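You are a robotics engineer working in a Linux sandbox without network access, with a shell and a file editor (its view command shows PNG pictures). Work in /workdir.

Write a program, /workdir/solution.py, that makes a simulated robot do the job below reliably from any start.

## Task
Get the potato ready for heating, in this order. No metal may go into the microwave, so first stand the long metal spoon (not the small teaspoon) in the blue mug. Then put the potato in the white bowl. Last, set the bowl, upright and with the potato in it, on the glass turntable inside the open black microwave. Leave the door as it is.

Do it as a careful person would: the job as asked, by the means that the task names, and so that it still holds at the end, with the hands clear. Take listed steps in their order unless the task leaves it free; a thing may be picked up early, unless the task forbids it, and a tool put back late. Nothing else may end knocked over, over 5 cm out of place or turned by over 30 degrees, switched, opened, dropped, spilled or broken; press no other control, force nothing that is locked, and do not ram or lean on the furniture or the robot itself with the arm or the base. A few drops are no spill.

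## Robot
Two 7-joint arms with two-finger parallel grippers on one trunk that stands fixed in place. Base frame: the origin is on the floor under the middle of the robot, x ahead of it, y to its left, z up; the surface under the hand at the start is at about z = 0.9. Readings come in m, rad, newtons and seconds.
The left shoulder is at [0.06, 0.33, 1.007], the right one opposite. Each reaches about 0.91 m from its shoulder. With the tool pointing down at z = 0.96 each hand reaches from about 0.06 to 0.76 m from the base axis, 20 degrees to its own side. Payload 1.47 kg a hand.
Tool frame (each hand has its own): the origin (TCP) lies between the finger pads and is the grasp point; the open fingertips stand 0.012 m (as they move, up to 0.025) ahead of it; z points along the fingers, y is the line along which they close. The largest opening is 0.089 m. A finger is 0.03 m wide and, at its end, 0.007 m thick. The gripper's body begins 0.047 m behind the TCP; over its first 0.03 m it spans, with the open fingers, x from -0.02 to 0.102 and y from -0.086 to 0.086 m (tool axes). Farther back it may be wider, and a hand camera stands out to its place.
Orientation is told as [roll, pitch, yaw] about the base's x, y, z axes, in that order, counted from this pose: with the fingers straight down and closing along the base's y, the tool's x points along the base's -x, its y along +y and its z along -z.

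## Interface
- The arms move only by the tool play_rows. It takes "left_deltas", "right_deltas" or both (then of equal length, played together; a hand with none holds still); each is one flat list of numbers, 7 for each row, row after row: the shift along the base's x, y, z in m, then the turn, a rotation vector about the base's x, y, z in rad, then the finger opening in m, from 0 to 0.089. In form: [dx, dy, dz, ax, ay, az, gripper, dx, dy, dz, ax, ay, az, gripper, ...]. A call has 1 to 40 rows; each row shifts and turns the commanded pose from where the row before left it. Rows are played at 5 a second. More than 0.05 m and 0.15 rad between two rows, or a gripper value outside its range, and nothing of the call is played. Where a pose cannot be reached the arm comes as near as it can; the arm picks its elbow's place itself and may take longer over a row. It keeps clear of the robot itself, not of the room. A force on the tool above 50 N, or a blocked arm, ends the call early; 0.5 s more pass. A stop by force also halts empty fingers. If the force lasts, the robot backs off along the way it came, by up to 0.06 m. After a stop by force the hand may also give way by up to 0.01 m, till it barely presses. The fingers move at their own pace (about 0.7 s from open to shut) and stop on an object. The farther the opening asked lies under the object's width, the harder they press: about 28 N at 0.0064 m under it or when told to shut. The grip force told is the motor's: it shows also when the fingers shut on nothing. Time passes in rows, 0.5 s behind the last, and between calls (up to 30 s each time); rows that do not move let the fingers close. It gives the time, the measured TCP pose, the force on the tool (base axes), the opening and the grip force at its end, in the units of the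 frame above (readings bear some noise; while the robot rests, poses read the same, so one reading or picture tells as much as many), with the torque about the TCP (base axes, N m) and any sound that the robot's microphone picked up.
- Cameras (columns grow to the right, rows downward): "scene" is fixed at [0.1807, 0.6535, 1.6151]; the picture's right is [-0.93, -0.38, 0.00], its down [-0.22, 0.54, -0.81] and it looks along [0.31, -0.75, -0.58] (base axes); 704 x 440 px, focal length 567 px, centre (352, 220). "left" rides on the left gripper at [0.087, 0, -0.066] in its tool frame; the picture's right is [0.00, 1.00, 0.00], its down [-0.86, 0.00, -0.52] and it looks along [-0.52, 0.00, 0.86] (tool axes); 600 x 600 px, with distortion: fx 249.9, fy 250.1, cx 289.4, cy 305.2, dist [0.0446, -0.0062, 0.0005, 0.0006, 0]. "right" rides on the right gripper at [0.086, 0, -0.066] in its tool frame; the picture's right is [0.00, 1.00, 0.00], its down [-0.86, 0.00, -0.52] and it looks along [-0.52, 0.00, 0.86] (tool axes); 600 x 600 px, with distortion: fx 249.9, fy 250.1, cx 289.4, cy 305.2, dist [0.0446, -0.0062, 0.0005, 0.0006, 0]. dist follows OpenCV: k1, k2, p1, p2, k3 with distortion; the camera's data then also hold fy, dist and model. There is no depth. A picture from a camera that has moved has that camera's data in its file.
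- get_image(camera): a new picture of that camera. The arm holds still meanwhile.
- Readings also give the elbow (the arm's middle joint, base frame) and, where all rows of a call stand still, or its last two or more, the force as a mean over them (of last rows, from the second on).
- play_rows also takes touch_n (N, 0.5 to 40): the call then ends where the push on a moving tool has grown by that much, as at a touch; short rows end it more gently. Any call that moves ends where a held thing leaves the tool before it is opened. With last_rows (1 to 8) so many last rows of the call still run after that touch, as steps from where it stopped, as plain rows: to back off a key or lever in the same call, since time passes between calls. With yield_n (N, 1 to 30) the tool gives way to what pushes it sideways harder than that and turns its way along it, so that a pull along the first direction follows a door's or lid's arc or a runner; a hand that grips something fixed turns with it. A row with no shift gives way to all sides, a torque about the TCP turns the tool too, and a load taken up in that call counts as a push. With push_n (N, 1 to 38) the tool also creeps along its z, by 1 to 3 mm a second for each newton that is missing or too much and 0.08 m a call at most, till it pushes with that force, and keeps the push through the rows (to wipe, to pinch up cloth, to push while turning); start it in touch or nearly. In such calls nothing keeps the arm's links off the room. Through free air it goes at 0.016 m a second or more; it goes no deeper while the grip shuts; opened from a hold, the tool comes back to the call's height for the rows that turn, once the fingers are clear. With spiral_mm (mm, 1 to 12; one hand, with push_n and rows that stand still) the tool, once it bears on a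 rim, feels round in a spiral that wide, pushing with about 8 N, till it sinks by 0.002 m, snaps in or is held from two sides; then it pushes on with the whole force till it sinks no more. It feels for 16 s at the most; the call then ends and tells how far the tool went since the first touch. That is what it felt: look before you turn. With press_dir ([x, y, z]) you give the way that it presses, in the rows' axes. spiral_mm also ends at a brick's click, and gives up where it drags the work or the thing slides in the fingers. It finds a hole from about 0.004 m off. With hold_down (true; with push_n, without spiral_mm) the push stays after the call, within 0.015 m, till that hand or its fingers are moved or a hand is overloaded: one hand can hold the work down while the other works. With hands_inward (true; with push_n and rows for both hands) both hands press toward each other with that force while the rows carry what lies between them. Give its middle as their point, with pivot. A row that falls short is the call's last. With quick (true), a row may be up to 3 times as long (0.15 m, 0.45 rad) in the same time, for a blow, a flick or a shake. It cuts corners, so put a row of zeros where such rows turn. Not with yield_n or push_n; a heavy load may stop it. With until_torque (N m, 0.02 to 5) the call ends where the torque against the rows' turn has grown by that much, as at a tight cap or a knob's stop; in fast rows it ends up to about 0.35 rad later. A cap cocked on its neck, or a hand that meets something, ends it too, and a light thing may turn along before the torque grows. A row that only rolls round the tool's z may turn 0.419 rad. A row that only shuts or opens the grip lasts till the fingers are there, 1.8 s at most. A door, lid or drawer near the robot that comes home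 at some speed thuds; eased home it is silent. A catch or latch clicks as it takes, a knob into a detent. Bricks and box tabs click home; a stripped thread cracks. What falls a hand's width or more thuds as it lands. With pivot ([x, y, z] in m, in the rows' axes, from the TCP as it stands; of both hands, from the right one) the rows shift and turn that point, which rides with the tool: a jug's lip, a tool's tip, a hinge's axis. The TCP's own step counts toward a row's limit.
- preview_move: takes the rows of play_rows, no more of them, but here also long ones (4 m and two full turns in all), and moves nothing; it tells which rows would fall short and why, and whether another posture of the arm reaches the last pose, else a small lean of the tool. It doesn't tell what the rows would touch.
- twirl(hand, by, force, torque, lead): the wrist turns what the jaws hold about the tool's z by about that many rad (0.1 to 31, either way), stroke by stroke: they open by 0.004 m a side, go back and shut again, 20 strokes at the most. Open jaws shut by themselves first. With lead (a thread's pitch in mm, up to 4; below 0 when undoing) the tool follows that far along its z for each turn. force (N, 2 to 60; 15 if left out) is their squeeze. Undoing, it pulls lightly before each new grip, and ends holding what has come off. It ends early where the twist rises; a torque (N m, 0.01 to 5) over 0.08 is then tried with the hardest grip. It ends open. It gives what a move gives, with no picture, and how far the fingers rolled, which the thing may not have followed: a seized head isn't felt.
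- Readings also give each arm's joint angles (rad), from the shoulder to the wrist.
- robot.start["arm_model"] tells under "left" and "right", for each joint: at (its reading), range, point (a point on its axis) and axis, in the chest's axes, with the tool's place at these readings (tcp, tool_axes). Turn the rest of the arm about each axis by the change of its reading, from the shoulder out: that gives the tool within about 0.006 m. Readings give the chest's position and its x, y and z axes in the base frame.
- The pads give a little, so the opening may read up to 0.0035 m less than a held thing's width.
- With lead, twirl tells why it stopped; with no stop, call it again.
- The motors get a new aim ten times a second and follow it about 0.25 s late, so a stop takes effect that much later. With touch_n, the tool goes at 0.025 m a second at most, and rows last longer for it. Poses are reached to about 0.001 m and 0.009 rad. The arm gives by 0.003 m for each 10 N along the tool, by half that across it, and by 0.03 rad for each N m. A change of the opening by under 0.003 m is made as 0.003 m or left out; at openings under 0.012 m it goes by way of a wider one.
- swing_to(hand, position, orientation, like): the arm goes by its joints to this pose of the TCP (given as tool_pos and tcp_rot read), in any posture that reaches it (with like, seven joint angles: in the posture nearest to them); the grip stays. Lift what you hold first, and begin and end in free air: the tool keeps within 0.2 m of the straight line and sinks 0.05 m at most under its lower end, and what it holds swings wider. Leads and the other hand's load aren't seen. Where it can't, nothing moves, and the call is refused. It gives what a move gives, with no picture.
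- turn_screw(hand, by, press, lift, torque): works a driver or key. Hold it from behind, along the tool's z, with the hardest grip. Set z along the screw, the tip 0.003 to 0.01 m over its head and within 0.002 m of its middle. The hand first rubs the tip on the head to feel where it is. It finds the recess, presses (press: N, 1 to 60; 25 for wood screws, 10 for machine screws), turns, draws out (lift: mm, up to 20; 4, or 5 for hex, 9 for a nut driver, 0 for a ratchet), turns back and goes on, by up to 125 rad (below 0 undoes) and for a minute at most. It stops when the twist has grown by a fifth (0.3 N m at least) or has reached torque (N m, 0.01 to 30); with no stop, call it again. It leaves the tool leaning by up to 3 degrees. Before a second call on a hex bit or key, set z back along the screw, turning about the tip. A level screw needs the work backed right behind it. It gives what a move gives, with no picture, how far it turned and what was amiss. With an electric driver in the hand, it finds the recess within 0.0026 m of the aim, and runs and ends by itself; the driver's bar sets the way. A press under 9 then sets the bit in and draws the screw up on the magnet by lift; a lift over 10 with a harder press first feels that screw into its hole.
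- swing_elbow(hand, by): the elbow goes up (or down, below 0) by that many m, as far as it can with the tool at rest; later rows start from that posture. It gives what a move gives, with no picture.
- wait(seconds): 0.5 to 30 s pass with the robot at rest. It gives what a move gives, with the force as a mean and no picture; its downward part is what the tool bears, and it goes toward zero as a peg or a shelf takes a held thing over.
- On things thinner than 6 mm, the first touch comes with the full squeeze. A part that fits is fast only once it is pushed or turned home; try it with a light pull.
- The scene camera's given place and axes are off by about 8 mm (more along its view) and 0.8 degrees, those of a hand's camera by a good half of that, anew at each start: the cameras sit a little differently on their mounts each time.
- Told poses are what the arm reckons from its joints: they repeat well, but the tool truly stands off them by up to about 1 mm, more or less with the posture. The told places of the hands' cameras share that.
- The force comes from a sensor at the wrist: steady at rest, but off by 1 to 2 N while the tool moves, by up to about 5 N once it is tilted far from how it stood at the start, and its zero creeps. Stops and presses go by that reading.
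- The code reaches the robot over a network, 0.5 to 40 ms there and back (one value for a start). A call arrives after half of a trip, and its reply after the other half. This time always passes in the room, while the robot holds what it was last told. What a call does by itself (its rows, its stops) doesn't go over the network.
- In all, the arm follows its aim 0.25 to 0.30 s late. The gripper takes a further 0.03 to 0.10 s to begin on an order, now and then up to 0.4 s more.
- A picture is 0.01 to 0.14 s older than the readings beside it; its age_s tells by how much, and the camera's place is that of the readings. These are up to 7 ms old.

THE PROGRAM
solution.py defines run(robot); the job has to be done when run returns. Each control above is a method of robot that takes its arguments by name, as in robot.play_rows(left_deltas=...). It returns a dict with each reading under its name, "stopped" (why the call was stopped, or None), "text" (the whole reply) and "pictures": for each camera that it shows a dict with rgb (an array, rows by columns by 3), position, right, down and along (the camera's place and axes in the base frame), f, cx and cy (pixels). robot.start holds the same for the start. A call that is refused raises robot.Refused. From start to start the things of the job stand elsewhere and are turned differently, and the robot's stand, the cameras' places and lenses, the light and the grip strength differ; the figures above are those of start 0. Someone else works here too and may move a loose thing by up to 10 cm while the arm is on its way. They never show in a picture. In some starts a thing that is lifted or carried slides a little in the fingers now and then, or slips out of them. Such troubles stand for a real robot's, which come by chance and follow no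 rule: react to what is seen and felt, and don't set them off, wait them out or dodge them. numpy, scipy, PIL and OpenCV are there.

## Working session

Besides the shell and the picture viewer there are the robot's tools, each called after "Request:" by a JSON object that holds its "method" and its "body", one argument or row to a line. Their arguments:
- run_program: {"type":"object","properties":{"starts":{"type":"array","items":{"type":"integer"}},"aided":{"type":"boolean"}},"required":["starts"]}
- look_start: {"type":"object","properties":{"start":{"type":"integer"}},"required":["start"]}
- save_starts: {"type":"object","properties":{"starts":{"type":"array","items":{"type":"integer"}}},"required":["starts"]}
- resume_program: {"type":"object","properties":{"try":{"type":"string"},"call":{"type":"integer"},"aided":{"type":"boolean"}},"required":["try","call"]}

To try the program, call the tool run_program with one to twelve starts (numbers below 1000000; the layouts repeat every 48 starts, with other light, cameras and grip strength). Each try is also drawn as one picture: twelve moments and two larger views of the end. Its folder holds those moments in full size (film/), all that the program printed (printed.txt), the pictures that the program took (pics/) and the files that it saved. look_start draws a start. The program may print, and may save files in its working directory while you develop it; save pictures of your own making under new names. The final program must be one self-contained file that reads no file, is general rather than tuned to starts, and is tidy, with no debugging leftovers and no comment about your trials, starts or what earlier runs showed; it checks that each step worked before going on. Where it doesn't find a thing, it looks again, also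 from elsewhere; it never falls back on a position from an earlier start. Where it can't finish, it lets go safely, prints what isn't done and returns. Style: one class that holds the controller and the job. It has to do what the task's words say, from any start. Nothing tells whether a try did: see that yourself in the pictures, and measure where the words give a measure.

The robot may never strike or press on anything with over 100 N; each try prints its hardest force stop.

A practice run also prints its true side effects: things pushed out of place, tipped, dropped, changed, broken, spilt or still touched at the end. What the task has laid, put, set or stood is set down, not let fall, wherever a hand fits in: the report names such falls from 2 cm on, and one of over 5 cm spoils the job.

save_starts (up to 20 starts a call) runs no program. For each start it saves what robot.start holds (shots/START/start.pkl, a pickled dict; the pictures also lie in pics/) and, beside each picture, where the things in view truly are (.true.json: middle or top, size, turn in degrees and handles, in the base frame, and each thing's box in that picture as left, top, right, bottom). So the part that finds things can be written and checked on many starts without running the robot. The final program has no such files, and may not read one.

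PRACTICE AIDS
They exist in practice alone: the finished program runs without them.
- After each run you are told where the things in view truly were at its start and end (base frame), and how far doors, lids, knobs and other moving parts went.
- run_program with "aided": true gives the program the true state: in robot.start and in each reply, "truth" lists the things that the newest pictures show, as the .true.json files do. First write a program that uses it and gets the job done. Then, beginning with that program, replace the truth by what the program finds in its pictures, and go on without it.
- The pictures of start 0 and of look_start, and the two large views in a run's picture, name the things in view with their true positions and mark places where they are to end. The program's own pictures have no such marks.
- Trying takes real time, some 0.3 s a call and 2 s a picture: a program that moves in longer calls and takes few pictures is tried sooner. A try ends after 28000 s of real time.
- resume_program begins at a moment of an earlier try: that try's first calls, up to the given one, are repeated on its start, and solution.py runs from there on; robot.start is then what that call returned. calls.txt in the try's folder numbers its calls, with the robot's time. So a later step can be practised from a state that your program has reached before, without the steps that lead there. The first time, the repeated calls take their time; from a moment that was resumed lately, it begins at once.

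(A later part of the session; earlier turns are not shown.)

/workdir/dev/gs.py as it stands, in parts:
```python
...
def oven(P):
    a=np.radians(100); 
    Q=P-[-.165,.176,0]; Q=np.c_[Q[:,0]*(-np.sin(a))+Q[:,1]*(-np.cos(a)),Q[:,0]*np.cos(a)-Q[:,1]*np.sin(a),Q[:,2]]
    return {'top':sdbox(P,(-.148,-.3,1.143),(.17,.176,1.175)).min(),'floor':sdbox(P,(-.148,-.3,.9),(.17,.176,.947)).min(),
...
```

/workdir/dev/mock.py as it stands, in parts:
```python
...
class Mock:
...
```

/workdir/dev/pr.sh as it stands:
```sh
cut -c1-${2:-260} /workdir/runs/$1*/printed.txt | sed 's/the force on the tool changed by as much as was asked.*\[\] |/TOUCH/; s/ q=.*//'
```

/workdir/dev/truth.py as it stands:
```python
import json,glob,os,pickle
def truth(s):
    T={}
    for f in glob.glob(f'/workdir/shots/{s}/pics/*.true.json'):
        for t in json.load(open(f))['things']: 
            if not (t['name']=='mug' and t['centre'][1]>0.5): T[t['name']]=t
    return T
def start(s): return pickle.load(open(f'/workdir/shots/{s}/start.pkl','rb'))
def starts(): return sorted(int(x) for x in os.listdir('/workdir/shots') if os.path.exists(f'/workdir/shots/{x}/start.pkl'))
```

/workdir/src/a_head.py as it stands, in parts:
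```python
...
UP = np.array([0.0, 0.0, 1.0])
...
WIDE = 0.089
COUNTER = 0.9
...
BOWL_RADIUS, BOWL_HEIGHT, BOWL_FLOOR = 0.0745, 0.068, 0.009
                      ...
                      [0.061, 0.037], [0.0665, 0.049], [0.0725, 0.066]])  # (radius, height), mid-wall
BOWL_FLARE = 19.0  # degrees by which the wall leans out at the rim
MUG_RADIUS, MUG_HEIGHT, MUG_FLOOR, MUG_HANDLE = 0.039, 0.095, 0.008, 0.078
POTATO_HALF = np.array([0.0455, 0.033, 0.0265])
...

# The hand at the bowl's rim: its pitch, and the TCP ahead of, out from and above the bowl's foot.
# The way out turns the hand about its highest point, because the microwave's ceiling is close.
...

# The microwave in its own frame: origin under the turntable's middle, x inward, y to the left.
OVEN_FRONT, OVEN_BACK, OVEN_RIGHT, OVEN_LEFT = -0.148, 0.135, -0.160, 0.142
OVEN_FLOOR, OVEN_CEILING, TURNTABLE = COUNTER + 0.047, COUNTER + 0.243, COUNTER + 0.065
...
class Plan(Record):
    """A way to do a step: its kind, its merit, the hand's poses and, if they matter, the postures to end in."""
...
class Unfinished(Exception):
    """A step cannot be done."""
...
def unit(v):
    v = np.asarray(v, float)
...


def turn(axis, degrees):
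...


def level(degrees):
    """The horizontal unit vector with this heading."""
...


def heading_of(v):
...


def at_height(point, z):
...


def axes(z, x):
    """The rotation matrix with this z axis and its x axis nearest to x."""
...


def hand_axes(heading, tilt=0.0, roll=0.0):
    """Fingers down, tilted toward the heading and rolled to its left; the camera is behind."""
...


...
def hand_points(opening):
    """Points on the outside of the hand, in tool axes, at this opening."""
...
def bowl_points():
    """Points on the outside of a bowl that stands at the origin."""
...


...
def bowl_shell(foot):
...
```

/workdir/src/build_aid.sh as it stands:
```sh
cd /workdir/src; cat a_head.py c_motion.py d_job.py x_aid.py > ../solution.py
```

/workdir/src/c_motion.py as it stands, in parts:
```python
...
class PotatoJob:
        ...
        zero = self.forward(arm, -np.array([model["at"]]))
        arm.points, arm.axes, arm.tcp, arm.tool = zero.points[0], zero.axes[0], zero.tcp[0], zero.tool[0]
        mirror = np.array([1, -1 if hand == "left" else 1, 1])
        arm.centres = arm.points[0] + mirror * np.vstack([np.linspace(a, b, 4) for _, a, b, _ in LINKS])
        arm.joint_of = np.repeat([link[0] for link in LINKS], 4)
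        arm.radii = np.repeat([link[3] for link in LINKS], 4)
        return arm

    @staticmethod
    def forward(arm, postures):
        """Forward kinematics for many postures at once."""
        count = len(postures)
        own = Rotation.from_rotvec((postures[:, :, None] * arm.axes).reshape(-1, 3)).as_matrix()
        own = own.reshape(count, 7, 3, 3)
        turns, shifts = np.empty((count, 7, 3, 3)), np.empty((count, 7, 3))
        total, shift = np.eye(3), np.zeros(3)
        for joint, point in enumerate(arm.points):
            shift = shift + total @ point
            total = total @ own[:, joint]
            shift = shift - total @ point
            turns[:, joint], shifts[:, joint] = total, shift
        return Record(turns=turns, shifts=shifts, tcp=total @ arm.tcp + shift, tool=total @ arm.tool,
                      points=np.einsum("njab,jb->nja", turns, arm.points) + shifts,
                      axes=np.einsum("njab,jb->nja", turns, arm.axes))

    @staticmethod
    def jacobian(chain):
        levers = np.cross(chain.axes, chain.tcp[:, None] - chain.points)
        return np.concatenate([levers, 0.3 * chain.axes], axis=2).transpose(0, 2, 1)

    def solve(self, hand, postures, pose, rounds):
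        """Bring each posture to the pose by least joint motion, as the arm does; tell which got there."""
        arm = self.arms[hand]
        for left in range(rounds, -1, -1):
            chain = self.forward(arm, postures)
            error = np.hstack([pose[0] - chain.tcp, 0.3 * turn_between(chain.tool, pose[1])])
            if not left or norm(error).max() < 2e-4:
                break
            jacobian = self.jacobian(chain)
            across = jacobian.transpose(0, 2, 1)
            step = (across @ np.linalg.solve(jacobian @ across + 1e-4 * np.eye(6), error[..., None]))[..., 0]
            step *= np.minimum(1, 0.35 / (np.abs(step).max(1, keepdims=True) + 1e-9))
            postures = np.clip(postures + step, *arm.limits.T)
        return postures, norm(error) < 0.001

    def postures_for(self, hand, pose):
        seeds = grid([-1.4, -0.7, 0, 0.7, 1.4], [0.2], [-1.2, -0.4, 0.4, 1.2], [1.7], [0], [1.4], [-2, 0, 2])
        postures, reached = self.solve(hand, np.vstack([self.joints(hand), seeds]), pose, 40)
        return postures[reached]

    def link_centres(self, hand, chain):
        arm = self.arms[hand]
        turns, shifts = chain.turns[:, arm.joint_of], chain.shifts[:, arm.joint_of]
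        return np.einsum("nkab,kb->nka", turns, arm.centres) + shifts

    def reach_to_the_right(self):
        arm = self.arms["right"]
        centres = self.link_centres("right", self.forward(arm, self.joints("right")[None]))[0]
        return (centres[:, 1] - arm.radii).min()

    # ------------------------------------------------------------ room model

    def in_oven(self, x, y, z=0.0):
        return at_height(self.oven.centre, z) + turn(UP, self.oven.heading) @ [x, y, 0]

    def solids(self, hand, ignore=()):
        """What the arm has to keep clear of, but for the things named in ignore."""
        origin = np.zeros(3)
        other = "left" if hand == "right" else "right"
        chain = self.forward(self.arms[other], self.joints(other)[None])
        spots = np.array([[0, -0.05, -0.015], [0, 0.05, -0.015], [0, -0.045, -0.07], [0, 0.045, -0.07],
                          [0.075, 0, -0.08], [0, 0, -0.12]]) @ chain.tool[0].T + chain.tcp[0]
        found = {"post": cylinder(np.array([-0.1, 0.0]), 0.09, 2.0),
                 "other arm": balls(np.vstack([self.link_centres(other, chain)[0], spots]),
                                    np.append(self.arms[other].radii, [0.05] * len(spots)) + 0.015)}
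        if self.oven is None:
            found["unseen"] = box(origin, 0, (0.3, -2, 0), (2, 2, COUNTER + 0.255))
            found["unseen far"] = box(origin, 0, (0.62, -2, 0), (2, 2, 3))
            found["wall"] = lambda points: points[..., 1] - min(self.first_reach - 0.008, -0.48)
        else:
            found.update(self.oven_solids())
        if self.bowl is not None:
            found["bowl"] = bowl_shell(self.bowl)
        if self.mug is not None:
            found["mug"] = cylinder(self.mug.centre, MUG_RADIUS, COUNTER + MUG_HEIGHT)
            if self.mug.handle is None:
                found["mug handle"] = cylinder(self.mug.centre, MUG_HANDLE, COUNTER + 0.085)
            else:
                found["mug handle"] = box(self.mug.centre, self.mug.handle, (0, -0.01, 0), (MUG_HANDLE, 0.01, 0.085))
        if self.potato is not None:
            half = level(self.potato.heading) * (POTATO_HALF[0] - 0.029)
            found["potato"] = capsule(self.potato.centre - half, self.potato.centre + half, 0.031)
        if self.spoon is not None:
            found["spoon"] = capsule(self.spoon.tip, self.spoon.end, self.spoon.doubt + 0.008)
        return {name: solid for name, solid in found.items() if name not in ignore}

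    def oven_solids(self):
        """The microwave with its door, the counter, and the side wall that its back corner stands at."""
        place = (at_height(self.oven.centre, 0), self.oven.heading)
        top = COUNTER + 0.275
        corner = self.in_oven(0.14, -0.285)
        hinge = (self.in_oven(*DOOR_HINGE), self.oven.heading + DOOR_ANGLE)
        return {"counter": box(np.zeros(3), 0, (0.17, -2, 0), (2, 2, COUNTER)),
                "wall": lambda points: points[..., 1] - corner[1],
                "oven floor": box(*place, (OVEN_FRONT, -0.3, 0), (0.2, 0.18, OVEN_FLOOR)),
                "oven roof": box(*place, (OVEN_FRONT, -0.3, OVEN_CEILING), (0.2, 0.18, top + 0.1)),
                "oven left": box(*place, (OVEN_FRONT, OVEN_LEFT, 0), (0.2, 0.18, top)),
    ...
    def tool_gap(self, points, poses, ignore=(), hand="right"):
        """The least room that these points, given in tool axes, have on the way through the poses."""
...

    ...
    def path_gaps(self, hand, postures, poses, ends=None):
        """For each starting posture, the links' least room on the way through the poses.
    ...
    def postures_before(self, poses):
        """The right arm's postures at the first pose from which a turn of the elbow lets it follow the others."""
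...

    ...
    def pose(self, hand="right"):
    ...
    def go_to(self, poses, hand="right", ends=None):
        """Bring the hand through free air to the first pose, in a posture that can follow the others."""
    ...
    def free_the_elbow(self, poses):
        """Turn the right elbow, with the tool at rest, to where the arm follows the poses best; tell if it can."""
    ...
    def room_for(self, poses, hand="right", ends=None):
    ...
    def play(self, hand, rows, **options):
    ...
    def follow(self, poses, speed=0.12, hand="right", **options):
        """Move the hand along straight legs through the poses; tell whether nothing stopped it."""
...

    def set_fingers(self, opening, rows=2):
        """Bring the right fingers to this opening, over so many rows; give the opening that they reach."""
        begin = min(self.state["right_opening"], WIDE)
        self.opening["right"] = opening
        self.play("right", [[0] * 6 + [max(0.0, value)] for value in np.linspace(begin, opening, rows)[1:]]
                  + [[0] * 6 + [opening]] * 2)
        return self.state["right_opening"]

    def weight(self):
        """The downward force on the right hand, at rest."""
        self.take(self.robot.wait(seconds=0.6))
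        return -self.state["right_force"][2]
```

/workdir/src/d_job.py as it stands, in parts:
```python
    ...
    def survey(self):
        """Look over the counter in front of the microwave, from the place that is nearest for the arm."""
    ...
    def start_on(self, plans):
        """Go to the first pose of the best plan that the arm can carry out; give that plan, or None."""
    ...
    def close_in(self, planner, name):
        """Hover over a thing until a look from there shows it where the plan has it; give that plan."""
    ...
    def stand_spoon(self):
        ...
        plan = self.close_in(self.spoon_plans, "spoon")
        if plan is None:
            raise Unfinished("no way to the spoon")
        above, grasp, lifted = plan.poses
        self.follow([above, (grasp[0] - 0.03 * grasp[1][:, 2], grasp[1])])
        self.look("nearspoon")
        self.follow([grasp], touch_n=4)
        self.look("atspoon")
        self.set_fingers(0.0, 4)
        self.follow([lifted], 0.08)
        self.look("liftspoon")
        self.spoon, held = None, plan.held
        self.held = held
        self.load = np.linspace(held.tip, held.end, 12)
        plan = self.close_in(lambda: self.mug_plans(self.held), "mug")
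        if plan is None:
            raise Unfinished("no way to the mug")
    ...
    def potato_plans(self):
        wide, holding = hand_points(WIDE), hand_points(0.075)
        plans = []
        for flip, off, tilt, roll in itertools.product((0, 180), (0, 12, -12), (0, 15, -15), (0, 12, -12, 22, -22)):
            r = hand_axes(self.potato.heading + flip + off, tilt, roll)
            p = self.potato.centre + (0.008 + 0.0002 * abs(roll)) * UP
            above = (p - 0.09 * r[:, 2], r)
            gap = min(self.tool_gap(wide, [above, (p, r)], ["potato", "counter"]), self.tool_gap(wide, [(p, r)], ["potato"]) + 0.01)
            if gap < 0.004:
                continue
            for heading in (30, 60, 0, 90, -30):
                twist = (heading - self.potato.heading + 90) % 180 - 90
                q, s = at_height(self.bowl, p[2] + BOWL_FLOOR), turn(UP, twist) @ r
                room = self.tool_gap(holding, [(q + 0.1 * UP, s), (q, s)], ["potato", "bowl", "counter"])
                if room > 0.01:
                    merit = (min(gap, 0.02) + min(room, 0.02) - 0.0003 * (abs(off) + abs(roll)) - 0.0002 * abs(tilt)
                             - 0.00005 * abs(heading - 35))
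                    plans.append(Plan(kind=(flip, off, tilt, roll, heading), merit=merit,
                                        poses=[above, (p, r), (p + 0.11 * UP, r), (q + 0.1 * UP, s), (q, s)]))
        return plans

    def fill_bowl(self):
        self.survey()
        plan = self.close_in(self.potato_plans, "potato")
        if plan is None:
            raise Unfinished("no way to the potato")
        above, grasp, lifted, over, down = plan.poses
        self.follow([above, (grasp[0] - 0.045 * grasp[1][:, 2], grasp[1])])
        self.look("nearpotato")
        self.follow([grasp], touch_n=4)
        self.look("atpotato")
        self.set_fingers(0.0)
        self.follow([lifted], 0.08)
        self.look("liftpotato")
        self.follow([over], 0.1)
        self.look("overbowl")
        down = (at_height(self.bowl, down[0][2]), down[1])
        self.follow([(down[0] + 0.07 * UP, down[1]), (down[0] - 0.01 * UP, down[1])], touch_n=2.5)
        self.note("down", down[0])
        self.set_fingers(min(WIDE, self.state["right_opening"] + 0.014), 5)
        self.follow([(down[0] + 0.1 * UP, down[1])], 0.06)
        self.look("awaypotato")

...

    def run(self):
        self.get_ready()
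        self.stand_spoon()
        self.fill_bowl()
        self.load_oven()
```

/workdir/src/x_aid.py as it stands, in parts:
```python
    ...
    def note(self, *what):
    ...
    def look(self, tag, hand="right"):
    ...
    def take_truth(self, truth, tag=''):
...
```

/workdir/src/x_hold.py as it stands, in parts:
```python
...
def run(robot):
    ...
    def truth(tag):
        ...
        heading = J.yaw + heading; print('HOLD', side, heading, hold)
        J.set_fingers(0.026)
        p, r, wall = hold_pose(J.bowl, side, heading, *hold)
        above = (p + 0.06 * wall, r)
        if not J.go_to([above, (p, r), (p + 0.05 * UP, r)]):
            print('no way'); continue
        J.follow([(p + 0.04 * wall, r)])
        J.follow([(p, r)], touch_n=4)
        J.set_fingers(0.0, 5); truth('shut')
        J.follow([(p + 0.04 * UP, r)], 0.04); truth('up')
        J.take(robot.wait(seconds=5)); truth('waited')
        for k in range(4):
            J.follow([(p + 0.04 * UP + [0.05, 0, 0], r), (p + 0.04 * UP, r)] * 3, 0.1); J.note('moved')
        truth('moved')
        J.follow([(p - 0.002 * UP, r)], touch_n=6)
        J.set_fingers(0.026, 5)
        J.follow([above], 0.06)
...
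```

Request:
{"method": "resume_program", "body": {
  "try": "011_start17",
  "call": 85,
  "aided": true
}}

```text
start 17: the program ran to its end; ended at 364 s after 134 calls; force stops 0; side effects: none; picture: runs/014_start17/film.png
truly, at the start (base frame, m): spoon middle [0.475, 0.036, 0.959], turned -81.0 degrees; mug middle [0.312, 0.088, 0.947], turned 71.0 degrees; potato middle [0.311, -0.15, 0.926], turned 152.0 degrees; cereal bowl middle [0.48, -0.02, 0.934], turned -90.0 degrees; microwave cavity top [0.873, -0.18, 0.965], turned -106.0 degrees; microwave door middle [0.611, 0.112, 1.042], turned to 100.0 degrees (shut 0.0, open 100.0); thaw by time key middle [0.652, -0.343, 1.101], slid to -0.0 (shut 0.0, open 0.001); popcorn key middle [0.654, -0.339, 1.081], slid to -0.0 (shut 0.0, open 0.001); thaw by weight key middle [0.644, -0.374, 1.101], slid to -0.0 (shut 0.0, open 0.001); mixed vegetables key middle [0.654, -0.339, 1.065], slid to -0.0 (shut 0.0, open 0.001); ten min key middle [0.654, -0.338, 1.046], slid to -0.0 (shut 0.0, open 0.001); one min key middle [0.648, -0.359, 1.046], slid to -0.0 (shut 0.0, open 0.001); ten sec key middle [0.642, -0.379, 1.046], slid to -0.0 (shut 0.0, open 0.001); cook power key middle [0.648, -0.359, 1.031], slid to -0.0 (shut 0.0, open 0.001); weight down key middle [0.652, -0.343, 1.012], slid to -0.0 (shut 0.0, open 0.001); weight up key middle [0.644, -0.374, 1.012], slid to -0.0 (shut 0.0, open 0.001)
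truly, at the end (base frame, m): spoon middle [0.297, 0.096, 0.983], turned -74.0 degrees; mug middle [0.312, 0.088, 0.947], turned 71.0 degrees; potato middle [0.492, 0.008, 0.934], turned -154.0 degrees; cereal bowl middle [0.492, 0.008, 0.934], turned -97.0 degrees; microwave cavity top [0.873, -0.18, 0.965], turned -106.0 degrees; microwave door middle [0.611, 0.112, 1.042], turned to 100.0 degrees (shut 0.0, open 100.0); stop key middle [0.654, -0.339, 0.976], slid to -0.0 (shut 0.0, open 0.001); ten min key middle [0.654, -0.338, 1.046], slid to -0.0 (shut 0.0, open 0.001); countdown key middle [0.652, -0.343, 0.997], slid to -0.0 (shut 0.0, open 0.001); weight down key middle [0.652, -0.343, 1.012], slid to -0.0 (shut 0.0, open 0.001); cook power key middle [0.648, -0.359, 1.031], slid to -0.0 (shut 0.0, open 0.001); one min key middle [0.648, -0.359, 1.046], slid to -0.0 (shut 0.0, open 0.001); thaw by time key middle [0.652, -0.343, 1.101], slid to -0.0 (shut 0.0, open 0.001); door release button middle [0.652, -0.358, 0.93], slid to -0.0 (shut 0.0, open 0.007); time of day key middle [0.644, -0.374, 0.997], slid to -0.0 (shut 0.0, open 0.001); weight up key middle [0.644, -0.374, 1.012], slid to -0.0 (shut 0.0, open 0.001)
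truly, parts that move: microwave door turns from 0 (shut) to 100 (open) degrees: 100 at the start, 100 to 100 on the way, 100 at the end; thaw by time key slides from 0 (shut) to 1 (open) mm: -0 at the start, -0 to -0 on the way, -0 at the end; popcorn key slides from 0 (shut) to 1 (open) mm: -0 at the start, -0 to -0 on the way, -0 at the end; thaw by weight key slides from 0 (shut) to 1 (open) mm: -0 at the start, -0 to -0 on the way, -0 at the end; mixed vegetables key slides from 0 (shut) to 1 (open) mm: -0 at the start, -0 to -0 on the way, -0 at the end; ten min key slides from 0 (shut) to 1 (open) mm: -0 at the start, -0 to -0 on the way, -0 at the end; one min key slides from 0 (shut) to 1 (open) mm: -0 at the start, -0 to -0 on the way, -0 at the end; ten sec key slides from 0 (shut) to 1 (open) mm: -0 at the start, -0 to -0 on the way, -0 at the end
0.487, -0.002, 0.977] -91.0 tilt 2 in hand [0.    0.055 0.044] o 0.0153 25.6 [0.2, -0.1, -4.4] [-0.32, -0.11, 0.02]
 295.6 moved | p=[0.5112, -0.066, 0.9906] F=[-0.2, -0.1, -4.9] M=[-0.34, -0.17, -0.01] o=0.0153 q=[-1.669, -0.677, 1.627, 1.77, 1.107, 1.649, 2.573]
 299.9 moved | p=[0.5117, -0.0655, 0.9897] F=[0.4, -0.7, -4.2] M=[-0.26, -0.1, 0.0] o=0.0153 q=[-1.665, -0.672, 1.632, 1.772, 1.1, 1.635, 2.574]
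 304.2 moved | p=[0.5119, -0.0653, 0.9904] F=[-0.1, -0.5, -4.5] M=[-0.25, -0.13, -0.01] o=0.0153 q=[-1.667, -0.649, 1.648, 1.773, 1.084, 1.62, 2.581]
 308.6 moved | p=[0.5113, -0.0658, 0.9898] F=[-0.2, -0.4, -4.5] M=[-0.26, -0.16, -0.03] o=0.0139 q=[-1.667, -0.63, 1.66, 1.778, 1.066, 1.602, 2.588]
 308.6    moved [0.485, 0.0, 0.977] -94.0 tilt 3 in hand [0.001 0.057 0.044] o 0.0139 24.0 [-0.2, -0.4, -4.5] [-0.26, -0.16, -0.03]
 314.4    left [0.485, 0.001, 0.934] -94.0 tilt 0 in hand [0.001 0.056 0.108] o 0.0258 0.0 [-0.3, 0.0, 0.1] [0.01, -0.03, 0.0]
HOLD -1 10.0 (45, 0, 0.067, 0.053, 32)
 333.5    shut [0.484, 0.004, 0.934] -94.0 tilt 0 in hand [0.037 0.05  0.037] o 0.016 25.6 [-0.1, 0.3, 0.4] [-0.2, -0.02, 0.01]
 335.3    up [0.485, 0.005, 0.974] -95.0 tilt 1 in hand [0.039 0.049 0.039] o 0.016 25.5 [-0.1, -0.3, -4.6] [-0.27, -0.1, 0.04]
 340.9    waited [0.485, 0.005, 0.974] -95.0 tilt 2 in hand [0.039 0.049 0.039] o 0.016 25.5 [0.0, -0.3, -4.6] [-0.3, -0.08, 0.04]
 345.1 moved | p=[0.4962, -0.0657, 0.9929] F=[0.4, -0.6, -5.0] M=[-0.25, -0.08, 0.08] o=0.016 q=[-0.126, -0.25, 0.773, 2.421, 1.847, 0.134, 2.138]
 349.3 moved | p=[0.4969, -0.0645, 0.9929] F=[0.0, -0.7, -4.5] M=[-0.29, -0.04, 0.07] o=0.0156 q=[-0.169, -0.257, 0.813, 2.419, 1.841, 0.145, 2.149]
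 353.6 moved | p=[0.497, -0.0653, 0.9924] F=[0.3, -0.3, -4.7] M=[-0.31, -0.01, 0.07] o=0.016 q=[-0.182, -0.26, 0.824, 2.421, 1.843, 0.15, 2.15]
 357.8 moved | p=[0.4961, -0.0653, 0.9929] F=[0.3, -0.7, -5.1] M=[-0.24, -0.07, 0.1] o=0.016 q=[-0.215, -0.276, 0.852, 2.428, 1.834, 0.166, 2.168]
 357.8    moved [0.491, 0.006, 0.97] -95.0 tilt 8 in hand [0.035 0.048 0.046] o 0.016 25.4 [0.3, -0.7, -5.1] [-0.24, -0.07, 0.1]
 360.1 STOP stopped in row 2 (right hand): the force on the tool changed by as much as was asked; the commanded pose now l [] | p=[0.4966, -0.0653, 0.9591] F=[0.2, -0.5, -4.9] M=[-0.27, -0.07, 0.06] o=0.0156 q=[-0.339, -0.185, 0.97, 2.393, 2.145, 0.147, 1.813]
 363.5    left [0.492, 0.008, 0.934] -97.0 tilt 0 in hand [0.075 0.052 0.086] o 0.0265 0.1 [-0.2, -0.7, 0.1] [0.07, -0.06, 0.06]
```

```bash
sh /workdir/dev/pr.sh 014 | tail -n +6
```

```text
 126.8    start [0.48, -0.02, 0.934] -90.0 tilt 0 in hand [0.064 0.066 0.066] o 0.036 0.0 [0.0, -0.3, -0.3] [0.04, -0.08, 0.04]
HOLD -1 9.0 (38, 0, 0.068, 0.057, 25)
 134.8    shut [0.483, -0.016, 0.934] -93.0 tilt 0 in hand [0.038 0.056 0.034] o 0.0156 17.8 [-0.2, 0.0, 0.2] [-0.15, -0.03, 0.08]
 136.6    up [0.484, -0.018, 0.971] -94.0 tilt 4 in hand [0.04  0.052 0.036] o 0.0163 19.8 [-0.2, -0.5, -4.8] [-0.3, -0.08, 0.05]
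 142.2    waited [0.484, -0.018, 0.971] -94.0 tilt 4 in hand [0.04  0.052 0.037] o 0.0163 20.0 [-0.1, -0.4, -4.6] [-0.31, -0.07, 0.05]
 146.5 moved | p=[0.4905, -0.0876, 0.9966] F=[-0.1, -0.5, -5.1] M=[-0.27, -0.11, 0.07] o=0.0163
 150.9 moved | p=[0.4903, -0.087, 0.997] F=[0.1, -0.6, -5.0] M=[-0.24, -0.09, 0.09] o=0.0177
 155.2 moved | p=[0.4911, -0.0873, 0.9971] F=[-0.2, -0.5, -4.6] M=[-0.26, -0.08, 0.06] o=0.0177
 159.4 moved | p=[0.4903, -0.0871, 0.997] F=[-0.1, -0.2, -5.1] M=[-0.26, -0.11, 0.05] o=0.0177
 159.4    moved [0.484, -0.022, 0.961] -93.0 tilt 13 in hand [0.045 0.044 0.04 ] o 0.0177 22.9 [-0.1, -0.2, -5.1] [-0.26, -0.11, 0.05]
 162.0 STOP stopped in row 2 (right hand): TOUCH p=[0.4904, -0.0872, 0.9558] F=[0.0, 0.0, -3.1] M=[-0.15, -0.01, 0.05] o=0.0156
 165.6    left [0.486, -0.016, 0.934] -94.0 tilt 0 in hand [0.085 0.055 0.074] o 0.0265 0.0 [0.2, -0.7, -0.1] [0.07, -0.03, 0.1]
HOLD -1 5.0 (50, 0, 0.066, 0.052, 26)
 190.6    shut [0.486, -0.012, 0.934] -95.0 tilt 1 in hand [0.03  0.055 0.037] o 0.0143 17.2 [-0.2, 0.2, 0.1] [0.02, 0.03, 0.16]
 192.2    up [0.486, -0.014, 0.969] -95.0 tilt 5 in hand [0.032 0.051 0.039] o 0.015 18.2 [0.5, -0.7, -4.7] [-0.27, 0.0, 0.1]
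 197.8    waited [0.486, -0.014, 0.969] -95.0 tilt 5 in hand [0.032 0.051 0.039] o 0.015 18.0 [0.4, -0.6, -4.9] [-0.25, -0.03, 0.09]
 202.0 moved | p=[0.4918, -0.0823, 0.9919] F=[0.2, -0.2, -4.6] M=[-0.31, -0.01, 0.06] o=0.015
 206.2 moved | p=[0.492, -0.0816, 0.992] F=[0.1, -0.2, -4.8] M=[-0.3, -0.05, 0.03] o=0.015
 210.3 moved | p=[0.4917, -0.0814, 0.9915] F=[0.1, -0.1, -4.7] M=[-0.3, -0.04, 0.04] o=0.015
 214.5 moved | p=[0.4912, -0.0817, 0.9926] F=[0.0, -0.3, -4.7] M=[-0.29, -0.04, 0.05] o=0.015
 214.5    moved [0.486, -0.014, 0.969] -94.0 tilt 6 in hand [0.032 0.051 0.04 ] o 0.015 18.1 [0.0, -0.3, -4.7] [-0.29, -0.04, 0.05]
 221.3    left [0.487, -0.013, 0.934] -95.0 tilt 0 in hand [0.066 0.056 0.081] o 0.0258 0.0 [0.2, -0.1, 0.0] [0.03, -0.01, 0.04]
HOLD -1 14.0 (60, 0, 0.066, 0.051, 28)
 229.7    shut [0.486, -0.009, 0.934] -95.0 tilt 0 in hand [0.024 0.055 0.04 ] o 0.0143 22.3 [-0.1, -0.5, 0.1] [-0.25, -0.12, 0.04]
 232.3    up [0.486, -0.009, 0.978] -95.0 tilt 1 in hand [0.024 0.055 0.039] o 0.0143 22.9 [0.3, -0.6, -4.7] [-0.25, -0.07, 0.07]
 237.9    waited [0.486, -0.009, 0.978] -95.0 tilt 1 in hand [0.024 0.055 0.039] o 0.0143 23.0 [0.2, -0.5, -4.7] [-0.27, -0.08, 0.06]
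 242.3 moved | p=[0.5021, -0.0772, 0.991] F=[0.1, -0.2, -4.6] M=[-0.31, -0.09, 0.03] o=0.0143
 246.4 moved | p=[0.5033, -0.0772, 0.991] F=[1.6, -0.1, -5.9] M=[-0.25, -0.11, 0.16] o=0.0139
 250.6 moved | p=[0.5028, -0.0769, 0.991] F=[0.0, -0.9, -4.8] M=[-0.21, -0.1, 0.07] o=0.0143
 254.8 moved | p=[0.5036, -0.0773, 0.9908] F=[0.0, -0.7, -4.8] M=[-0.25, -0.09, 0.06] o=0.0143
 254.8    moved [0.489, -0.007, 0.969] -89.0 tilt 7 in hand [0.024 0.053 0.047] o 0.0143 23.2 [0.0, -0.7, -4.8] [-0.25, -0.09, 0.06]
 257.2 STOP stopped in row 2 (right hand): TOUCH p=[0.503, -0.0768, 0.9562] F=[-0.4, -0.3, -3.8] M=[-0.23, -0.06, 0.04] o=0.0143
 260.6    left [0.488, -0.004, 0.934] -91.0 tilt 0 in hand [0.052 0.057 0.098] o 0.0258 0.0 [-0.1, -0.4, 0.2] [0.04, -0.02, 0.03]
HOLD -1 21.0 (90, 0, 0.066, 0.05, 28)
 283.4    shut [0.486, 0.0, 0.937] -91.0 tilt 1 in hand [0.    0.055 0.044] o 0.0153 25.5 [-0.2, -0.3, 0.3] [-0.29, -0.15, -0.01]
 285.8    up [0.487, -0.002, 0.977] -91.0 tilt 2 in hand [0.    0.055 0.043] o 0.0153 25.2 [0.2, -0.2, -4.6] [-0.29, -0.1, 0.02]
 291.4    waited [0.487, -0.002, 0.977] -91.0 tilt 2 in hand [0.    0.055 0.044] o 0.0153 25.6 [0.2, -0.1, -4.4] [-0.32, -0.11, 0.02]
 295.6 moved | p=[0.5112, -0.066, 0.9906] F=[-0.2, -0.1, -4.9] M=[-0.34, -0.17, -0.01] o=0.0153
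 299.9 moved | p=[0.5117, -0.0655, 0.9897] F=[0.4, -0.7, -4.2] M=[-0.26, -0.1, 0.0] o=0.0153
 304.2 moved | p=[0.5119, -0.0653, 0.9904] F=[-0.1, -0.5, -4.5] M=[-0.25, -0.13, -0.01] o=0.0153
 308.6 moved | p=[0.5113, -0.0658, 0.9898] F=[-0.2, -0.4, -4.5] M=[-0.26, -0.16, -0.03] o=0.0139
 308.6    moved [0.485, 0.0, 0.977] -94.0 tilt 3 in hand [0.001 0.057 0.044] o 0.0139 24.0 [-0.2, -0.4, -4.5] [-0.26, -0.16, -0.03]
 314.4    left [0.485, 0.001, 0.934] -94.0 tilt 0 in hand [0.001 0.056 0.108] o 0.0258 0.0 [-0.3, 0.0, 0.1] [0.01, -0.03, 0.0]
HOLD -1 10.0 (45, 0, 0.067, 0.053, 32)
 333.5    shut [0.484, 0.004, 0.934] -94.0 tilt 0 in hand [0.037 0.05  0.037] o 0.016 25.6 [-0.1, 0.3, 0.4] [-0.2, -0.02, 0.01]
 335.3    up [0.485, 0.005, 0.974] -95.0 tilt 1 in hand [0.039 0.049 0.039] o 0.016 25.5 [-0.1, -0.3, -4.6] [-0.27, -0.1, 0.04]
 340.9    waited [0.485, 0.005, 0.974] -95.0 tilt 2 in hand [0.039 0.049 0.039] o 0.016 25.5 [0.0, -0.3, -4.6] [-0.3, -0.08, 0.04]
 345.1 moved | p=[0.4962, -0.0657, 0.9929] F=[0.4, -0.6, -5.0] M=[-0.25, -0.08, 0.08] o=0.016
 349.3 moved | p=[0.4969, -0.0645, 0.9929] F=[0.0, -0.7, -4.5] M=[-0.29, -0.04, 0.07] o=0.0156
 353.6 moved | p=[0.497, -0.0653, 0.9924] F=[0.3, -0.3, -4.7] M=[-0.31, -0.01, 0.07] o=0.016
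 357.8 moved | p=[0.4961, -0.0653, 0.9929] F=[0.3, -0.7, -5.1] M=[-0.24, -0.07, 0.1] o=0.016
 357.8    moved [0.491, 0.006, 0.97] -95.0 tilt 8 in hand [0.035 0.048 0.046] o 0.016 25.4 [0.3, -0.7, -5.1] [-0.24, -0.07, 0.1]
 360.1 STOP stopped in row 2 (right hand): TOUCH p=[0.4966, -0.0653, 0.9591] F=[0.2, -0.5, -4.9] M=[-0.27, -0.07, 0.06] o=0.0156
 363.5    left [0.492, 0.008, 0.934] -97.0 tilt 0 in hand [0.075 0.052 0.086] o 0.0265 0.1 [-0.2, -0.7, 0.1] [0.07, -0.06, 0.06]
```

```bash
cd /workdir/src; python3 - <<'E'
s=open('x_hold.py').read()
a=s.index("        J.set_fingers(0.0, 5); truth('shut')"); b=s.index("HOLDS = ")
s=s[:a]+'''        for rows in (2, 2, 2, 5, 5, 5, 3, 3, 8, 8):
            J.set_fingers(0.0, rows); a = J.state['right_opening'], J.state['right_gripper_force']
            J.play('right', [[0] * 7] * 3); b = J.state['right_opening'], J.state['right_gripper_force']
            J.play('right', [[0] * 6 + [0.006]] * 2); c = J.state['right_opening'], J.state['right_gripper_force']
            J.play('right', [[0] * 7] * 2); d = J.state['right_opening'], J.state['right_gripper_force']
            print(rows, J.state['time'], a, b, c, d)
            J.set_fingers(0.026, 2)

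HOLDS = [(-1, -10, (60, 0, 0.066, 0.051, 28))]
'''
open('x_hold2.py','w').write(s)
E
cat a_head.py c_motion.py d_job.py x_aid.py x_hold2.py > ../solution.py
```

```text
(no output)
```

Request:
{"method": "resume_program", "body": {
  "try": "011_start17",
  "call": 85,
  "aided": true
}}

```text
start 17: the program ran to its end; ended at 225 s after 63 calls; force stops 0; side effects: none; picture: runs/015_start17/film.png
truly, at the start (base frame, m): spoon middle [0.475, 0.036, 0.959], turned -81.0 degrees; mug middle [0.312, 0.088, 0.947], turned 71.0 degrees; potato middle [0.311, -0.15, 0.926], turned 152.0 degrees; cereal bowl middle [0.48, -0.02, 0.934], turned -90.0 degrees; microwave cavity top [0.873, -0.18, 0.965], turned -106.0 degrees; microwave door middle [0.611, 0.112, 1.042], turned to 100.0 degrees (shut 0.0, open 100.0); thaw by time key middle [0.652, -0.343, 1.101], slid to -0.0 (shut 0.0, open 0.001); popcorn key middle [0.654, -0.339, 1.081], slid to -0.0 (shut 0.0, open 0.001); thaw by weight key middle [0.644, -0.374, 1.101], slid to -0.0 (shut 0.0, open 0.001); mixed vegetables key middle [0.654, -0.339, 1.065], slid to -0.0 (shut 0.0, open 0.001); ten min key middle [0.654, -0.338, 1.046], slid to -0.0 (shut 0.0, open 0.001); one min key middle [0.648, -0.359, 1.046], slid to -0.0 (shut 0.0, open 0.001); ten sec key middle [0.642, -0.379, 1.046], slid to -0.0 (shut 0.0, open 0.001); cook power key middle [0.648, -0.359, 1.031], slid to -0.0 (shut 0.0, open 0.001); weight down key middle [0.652, -0.343, 1.012], slid to -0.0 (shut 0.0, open 0.001); weight up key middle [0.644, -0.374, 1.012], slid to -0.0 (shut 0.0, open 0.001)
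truly, at the end (base frame, m): spoon middle [0.297, 0.096, 0.983], turned -74.0 degrees; mug middle [0.312, 0.088, 0.947], turned 71.0 degrees; potato middle [0.478, -0.013, 0.934], turned -151.0 degrees; cereal bowl middle [0.478, -0.014, 0.934], turned -88.0 degrees; microwave cavity top [0.873, -0.18, 0.965], turned -106.0 degrees; microwave door middle [0.611, 0.112, 1.042], turned to 100.0 degrees (shut 0.0, open 100.0); stop key middle [0.654, -0.339, 0.976], slid to -0.0 (shut 0.0, open 0.001); countdown key middle [0.652, -0.343, 0.997], slid to -0.0 (shut 0.0, open 0.001); weight down key middle [0.652, -0.343, 1.012], slid to -0.0 (shut 0.0, open 0.001); ten min key middle [0.654, -0.338, 1.046], slid to -0.0 (shut 0.0, open 0.001); door release button middle [0.652, -0.358, 0.93], slid to -0.0 (shut 0.0, open 0.007); cook power key middle [0.648, -0.359, 1.031], slid to -0.0 (shut 0.0, open 0.001); one min key middle [0.648, -0.359, 1.046], slid to -0.0 (shut 0.0, open 0.001); time of day key middle [0.644, -0.374, 0.997], slid to -0.0 (shut 0.0, open 0.001); start key middle [0.643, -0.377, 0.977], slid to -0.0 (shut 0.0, open 0.001); weight up key middle [0.644, -0.374, 1.012], slid to -0.0 (shut 0.0, open 0.001)
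truly, parts that move: microwave door turns from 0 (shut) to 100 (open) degrees: 100 at the start, 100 to 100 on the way, 100 at the end; thaw by time key slides from 0 (shut) to 1 (open) mm: -0 at the start, -0 to -0 on the way, -0 at the end; popcorn key slides from 0 (shut) to 1 (open) mm: -0 at the start, -0 to -0 on the way, -0 at the end; thaw by weight key slides from 0 (shut) to 1 (open) mm: -0 at the start, -0 to -0 on the way, -0 at the end; mixed vegetables key slides from 0 (shut) to 1 (open) mm: -0 at the start, -0 to -0 on the way, -0 at the end; ten min key slides from 0 (shut) to 1 (open) mm: -0 at the start, -0 to -0 on the way, -0 at the end; one min key slides from 0 (shut) to 1 (open) mm: -0 at the start, -0 to -0 on the way, -0 at the end; ten sec key slides from 0 (shut) to 1 (open) mm: -0 at the start, -0 to -0 on the way, -0 at the end
dict_keys(['stopped', 'text', 'time', 'left_tool_pos', 'left_tcp_rot', 'left_force', 'left_moment', 'left_opening', 'left_gripper_force', 'left_joint angles', 'left_elbow', 'right_tool_pos', 'right_tcp_rot', 'right_force', 'right_moment', 'right_opening', 'right_gripper_force', 'right_joint angles', 'right_elbow', 'chest position', 'chest axes', 'taken', 'truth', 'pictures', 'arm_model'])
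 126.8    truth x spoon ([0.297, 0.096, 0.983], -74.0, 55) [0.9, 1.065] in hand [ 0.11   0.224 -0.084] 0.036
 126.8    truth x mug ([0.312, 0.088, 0.947], 71.0, 0) [0.9, 0.995] in hand [ 0.132  0.213 -0.052] 0.036
 126.8    truth x potato ([0.48, -0.019, 0.934], -151.0, 0) [0.908, 0.961] in hand [0.064 0.067 0.066] 0.036
 126.8    truth x cereal bowl ([0.48, -0.02, 0.934], -90.0, 0) [0.9, 0.968] in hand [0.064 0.066 0.066] 0.036
 126.8    start [0.48, -0.02, 0.934] -90.0 tilt 0 in hand [0.064 0.066 0.066] o 0.036 0.0 [0.0, -0.3, -0.3] [0.04, -0.08, 0.04]
HOLD -1 19.0 (60, 0, 0.066, 0.051, 28)
2 155.4 (0.0143, 26.2) (0.0143, 26.4) (0.0143, 25.7) (0.0143, 26.1)
2 163.7 (0.0143, 25.9) (0.0143, 26.2) (0.0143, 25.6) (0.0143, 25.9)
2 171.2 (0.0143, 26.0) (0.0143, 25.7) (0.0143, 26.1) (0.0143, 25.9)
5 179.1 (0.0143, 17.8) (0.0143, 17.4) (0.0143, 17.6) (0.0143, 18.0)
5 185.9 (0.0143, 22.1) (0.0143, 21.8) (0.0143, 22.3) (0.0143, 22.0)
5 193.3 (0.0143, 21.9) (0.0143, 22.0) (0.0143, 22.4) (0.0143, 22.1)
3 201.5 (0.0143, 18.7) (0.0143, 18.3) (0.0143, 18.1) (0.0143, 17.4)
3 208.8 (0.015, 17.6) (0.015, 17.2) (0.015, 18.3) (0.015, 17.6)
8 216.1 (0.0143, 21.8) (0.0143, 21.6) (0.0143, 21.8) (0.0143, 22.1)
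8 223.2 (0.0143, 22.4) (0.0143, 22.2) (0.0143, 21.6) (0.0143, 22.0)
```

```bash
cd /workdir/src; python3 - <<'E'
s=open('a_head.py').read()
a=s.index("# The hand at the bowl's rim"); b=s.index("# The microwave in its own frame")
s=s[:a]+'''# The hand at the bowl's rim: the fingers' pitch and outward lean, the TCP out from and above the bowl's foot,
# the opening, and the hand's heading in the microwave, where the low ceiling leaves little choice.
RIM_PITCH, RIM_FLARE, RIM_OUT, RIM_UP, RIM_OPENING, RIM_ENTRY = 60, 28, 0.0645, 0.051, 0.03, 60

'''+s[b:]
s=s.replace("BOWL_FLARE = 19.0  # degrees by which the wall leans out at the rim\n","")
open('a_head.py','w').write(s)
s=open('c_motion.py').read()
a=s.index("    def set_fingers"); b=s.index("    def weight")
s=s[:a]+'''    def set_fingers(self, opening, rows=1):
        """Bring the right fingers to this opening, over so many rows; give the opening that they reach."""
        values = np.linspace(min(self.state["right_opening"], WIDE), opening, rows + 1)[1:]
        self.opening["right"] = opening
        self.play("right", [[0] * 6 + [max(0.0, value)] for value in [*values, opening, opening]])
        return self.state["right_opening"]

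'''+s[b:]
open('c_motion.py','w').write(s)
s=open('d_job.py').read()
s=s.replace("self.set_fingers(0.0, 4)","self.set_fingers(0.0)")
a=s.index("    @staticmethod\n    def rim_hold"); b=s.index("    def run(self)")
s=s[:a]+'''    @staticmethod
    def rim_hold(foot, side, heading, raised=0.0):
        """The pose with the bowl's wall between the fingers, on its left (1) or right (-1) side, or raised off it."""
        wall = turn([1, 0, 0], -side * RIM_FLARE) @ UP
        sine, cosine = np.sin(np.radians(RIM_PITCH)), np.cos(np.radians(RIM_PITCH))
        r = axes(cosine * level(0) - sine * wall, -sine * level(0) - cosine * wall)
        p = [0, side * RIM_OUT, RIM_UP] + raised * unit(wall - r[:, 2])
        return foot + turn(UP, heading) @ p, turn(UP, heading) @ r

    def oven_poses(self, side):
        """The hand's way with the bowl from before the microwave to the turntable's front, and out without it."""
        entry = self.oven.heading + side * RIM_ENTRY
        stations = [(-0.26, 0.035, 0), (-0.09, 0.035, 0), (-0.074, 0.01, 0), (-0.074, 0, 0), (-0.074, 0, 0.06), (-0.16, 0, 0.07)]
        return [self.rim_hold(self.in_oven(x, 0, TURNTABLE + z), side, entry, raised) for x, z, raised in stations]

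    def bowl_plans(self):
        plans = []
        porch = self.in_oven(-0.26, 0, TURNTABLE + 0.035)
        ends = {side: self.postures_before(self.oven_poses(side)) for side in (1, -1)}
        for side, off in itertools.product((1, -1), range(-120, 121, 15)):
            entry = self.oven.heading + side * RIM_ENTRY
            p, r = grasp = self.rim_hold(self.bowl, side, entry + off)
            above = self.rim_hold(self.bowl, side, entry + off, 0.07)
            raised = at_height(self.bowl, porch[2])
            carry = [self.rim_hold(raised + share * (porch - raised), side, entry + (1 - share) * off)
                     for share in np.linspace(0, 1, 7)]
            load = np.vstack([hand_points(0.016), (bowl_points() + self.bowl - p) @ r])
            gap = min(self.tool_gap(hand_points(RIM_OPENING), [above, grasp], ["bowl", "potato", "counter"]),
                      self.tool_gap(load, [grasp] + carry, ["bowl", "potato", "counter"]))
            if gap > 0.006:
                beside = self.tool_gap(hand_points(RIM_OPENING), [grasp], ["bowl", "counter"])
                merit = min(gap, 0.025) + 2 * min(beside, 0.001) - 0.00005 * abs(off)
                plans.append(Plan(kind=(side, off), merit=merit, poses=[above, grasp, *carry], ends=ends[side]))
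        return plans

    def push_plans(self):
        """The way to slide the bowl to the turntable's middle with both fingertips against its rim."""
        goal = self.in_oven(-0.003, 0)
        heading = self.oven.heading + np.clip((heading_of(goal - self.bowl) - self.oven.heading + 180) % 360 - 180, -25, 25)
        r, way = hand_axes(heading, 62), level(heading)
        touch = at_height(self.bowl, TURNTABLE + BOWL_HEIGHT - 0.003) - 0.07 * way - 0.0226 * r[:, 2]
        poses = [(touch + along * way, r) for along in (-0.09, -0.02, (goal - self.bowl) @ way)]
        return [Plan(kind=0, merit=0, poses=poses)]

    def load_oven(self):
        self.survey()
        self.set_fingers(RIM_OPENING)
        plan = self.close_in(self.bowl_plans, "bowl")
        if plan is None:
            raise Unfinished("no way to the bowl")
        side, _ = plan.kind
        above, grasp, *carry = plan.poses
        self.follow([above])
        self.follow([grasp], touch_n=4)
        self.look("atbowl")
        self.set_fingers(0.0)
        self.follow([(grasp[0] + 0.015 * UP, grasp[1])], 0.04)
        self.look("bowlup")
        self.follow(carry, 0.1)
        inside = self.oven_poses(side)[1:]
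        if not self.free_the_elbow(inside):
            raise Unfinished("the arm cannot reach into the microwave")
        self.note("plan elbow", self.room_for(inside))
        self.look("porch")
        mouth, low, down, out, back = inside
        self.follow([(mouth[0] - 0.06 * level(self.oven.heading), mouth[1])], 0.1)
        self.follow([mouth, low, (down[0] - 0.01 * UP, down[1])], touch_n=3)
        shift = self.pose()[0] - down[0]
        self.note("down", shift.round(4))
        self.look("set")
        self.set_fingers(RIM_OPENING, 3)
        self.look("opened")
        self.follow([(out[0] + shift, out[1])], touch_n=4)
        self.follow([(back[0] + shift, back[1])], 0.08)
        self.look("out")
        self.set_fingers(0.05)
        self.go_to([(self.in_oven(-0.30, 0, COUNTER + 0.2), hand_axes(self.oven.heading, 35))])
        self.look("inoven")
        plan = self.start_on(self.push_plans())
        if plan is None:
            raise Unfinished("no way to push the bowl")
        self.look("beforepush")
        self.follow(plan.poses[1:2])
        self.follow(plan.poses[2:], touch_n=10)
        self.note("pushed")
        self.look("pushed")
        self.follow(plan.poses[:1], 0.08)
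        self.go_to([(self.in_oven(-0.30, 0, COUNTER + 0.2), hand_axes(self.oven.heading, 35))])
        self.look("final")

'''+s[b:]
s=s.replace("for heading in (30, 60, 0, 90, -30):","for heading in (45, 75, 15, 105, -15):").replace("abs(heading - 35)","abs(heading - 50)")
open('d_job.py','w').write(s)
E
sh build_aid.sh; cd ../dev; cat > t10.py <<'E'
from mock import *
m=load(); np.set_printoptions(precision=2,suppress=True,linewidth=200)
done=set()
for n in starts():
    T=truth(n); c=tuple(T['microwave cavity']['top'][:2])
    if c in done: continue
    done.add(c)
    J=m.PotatoJob(Mock(n)); J.take_truth(J.robot.T,'survey'); J.go_to([(np.array([0.30, 0.33, 1.36]), m.hand_axes(-80, 22))], hand="left"); J.spoon=J.bowl=J.mug=J.potato=None
    for side in (1,-1):
        B=J.oven_poses(side)
        Q=J.postures_for('right',B[0]); r=J.path_gaps('right',Q,B); o=np.argsort(-r)
        print('RES',n,c,side,(r>0.012).sum(),Q[o[0]],round(r[o[0]],3),'hand',[round(J.tool_gap(m.hand_points(0.03),B[i:i+2],['turntable']),4) for i in range(5)])
    J.bowl=J.in_oven(-0.074,0,0.965)
    B=J.push_plans()[0].poses;Q=J.postures_for('right',B[0]); r=J.path_gaps('right',Q,B); o=np.argsort(-r)
    print('RES push',(r>0.012).sum(),Q[o[0]],round(r[o[0]],3),J.tool_gap(m.hand_points(0.05),B,['bowl']))
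sh=m.bowl_shell(np.zeros(3))
print('RES',[round(sh(m.hand_points(0.03)@r.T+p).min(),4) for p,r in [J.rim_hold(np.zeros(3),1,0,x) for x in np.arange(0,0.071,0.007)]])
E
python3 t10.py | grep RES | sed 's/np.float64//g'
```

```text
RES 0 (0.873, -0.23) 1 9 [-0.97 -0.53  1.32  2.19  0.61  0.47  2.27] 0.05 hand [(0.004), (0.004), (0.0088), (0.0071), (0.0071)]
RES 0 (0.873, -0.23) -1 40 [ 0.68 -0.06 -0.14  2.04 -0.79  1.02 -0.77] 0.05 hand [(0.004), (0.004), (0.0088), (0.0071), (0.0071)]
RES push 38 [ 0.72  0.01 -0.29  2.14 -1.52  0.61 -1.25] 0.05 0.01689388229516078
RES 1 (0.923, -0.23) 1 14 [-1.3  -0.51  1.58  2.03  0.62  0.47  2.23] 0.05 hand [(0.004), (0.004), (0.0088), (0.0071), (0.0071)]
RES 1 (0.923, -0.23) -1 43 [ 0.39  0.08  0.09  1.88 -0.78  0.99 -0.82] 0.05 hand [(0.004), (0.004), (0.0088), (0.0071), (0.0071)]
RES push 33 [ 0.44  0.15 -0.07  1.97 -1.5   0.56 -1.3 ] 0.05 0.01689388229516078
RES 2 (0.923, -0.18) 1 16 [-1.34 -0.72  1.59  1.91  0.84  0.61  2.2 ] 0.05 hand [(0.004), (0.004), (0.0088), (0.0071), (0.0071)]
RES 2 (0.923, -0.18) -1 43 [ 1.47  0.27 -1.01  1.79 -0.5   0.95 -0.93] 0.046 hand [(0.004), (0.004), (0.0088), (0.0071), (0.0071)]
RES push 32 [ 0.75  0.23 -0.31  1.89 -1.39  0.6  -1.32] 0.05 0.01689388229516078
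RES 8 (0.923, -0.28) 1 28 [-1.34 -0.77  1.42  2.05  1.1   0.68  1.85] 0.05 hand [(0.004), (0.004), (0.0088), (0.0071), (0.0071)]
RES 8 (0.923, -0.28) -1 44 [ 0.84  0.01 -0.47  1.98 -0.77  0.9  -0.9 ] 0.05 hand [(0.004), (0.004), (0.0088), (0.0071), (0.0071)]
RES push 33 [ 1.04  0.15 -0.83  2.03 -1.51  0.38 -1.28] 0.05 0.01689388229516078
RES 10 (0.923, -0.33) 1 34 [-1.33 -0.62  1.39  2.11  1.01  0.59  1.78] 0.05 hand [(0.004), (0.004), (0.0088), (0.0071), (0.0071)]
RES 10 (0.923, -0.33) -1 44 [ 1.   -0.06 -0.72  2.05 -0.81  0.85 -0.94] 0.05 hand [(0.004), (0.004), (0.0088), (0.0071), (0.0071)]
RES push 41 [ 1.43  0.34 -1.44  2.07 -1.45  0.07 -1.27] 0.05 0.01689388229516078
RES 11 (0.873, -0.18) 1 8 [-1.06 -0.61  1.44  2.09  0.63  0.52  2.35] 0.041 hand [(0.004), (0.004), (0.0088), (0.0071), (0.0071)]
RES 11 (0.873, -0.18) -1 40 [ 0.4   0.03  0.24  1.93 -0.78  1.09 -0.71] 0.05 hand [(0.004), (0.004), (0.0088), (0.0071), (0.0071)]
RES push 32 [ 0.44  0.08  0.1   2.05 -1.46  0.71 -1.26] 0.05 0.01689388229516078
RES 23 (0.873, -0.38) 1 30 [-1.02 -0.58  1.07  2.31  0.96  0.56  1.7 ] 0.05 hand [(0.004), (0.004), (0.0088), (0.0071), (0.0071)]
RES 23 (0.873, -0.38) -1 43 [-0.96 -0.52  1.    2.32 -0.04  0.57 -1.55] 0.05 hand [(0.004), (0.004), (0.0088), (0.0071), (0.0071)]
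RES push 45 [-1.05 -0.18  1.01  2.22 -1.8   0.13 -1.09] 0.05 0.01689388229516078
RES 28 (0.873, -0.28) 1 14 [-0.96 -0.57  1.22  2.25  0.76  0.49  2.06] 0.05 hand [(0.004), (0.004), (0.0088), (0.0071), (0.0071)]
RES 28 (0.873, -0.28) -1 40 [ 0.7  -0.15 -0.26  2.13 -0.82  0.96 -0.82] 0.05 hand [(0.004), (0.004), (0.0088), (0.0071), (0.0071)]
RES push 39 [ 0.93 -0.06 -0.62  2.2  -1.62  0.54 -1.24] 0.05 0.01689388229516078
RES [(0.0094), (0.0093), (0.0086), (0.0092), (0.01), (0.0108), (0.0109), (0.0112), (0.0133), (0.0178), (0.0233)]
```

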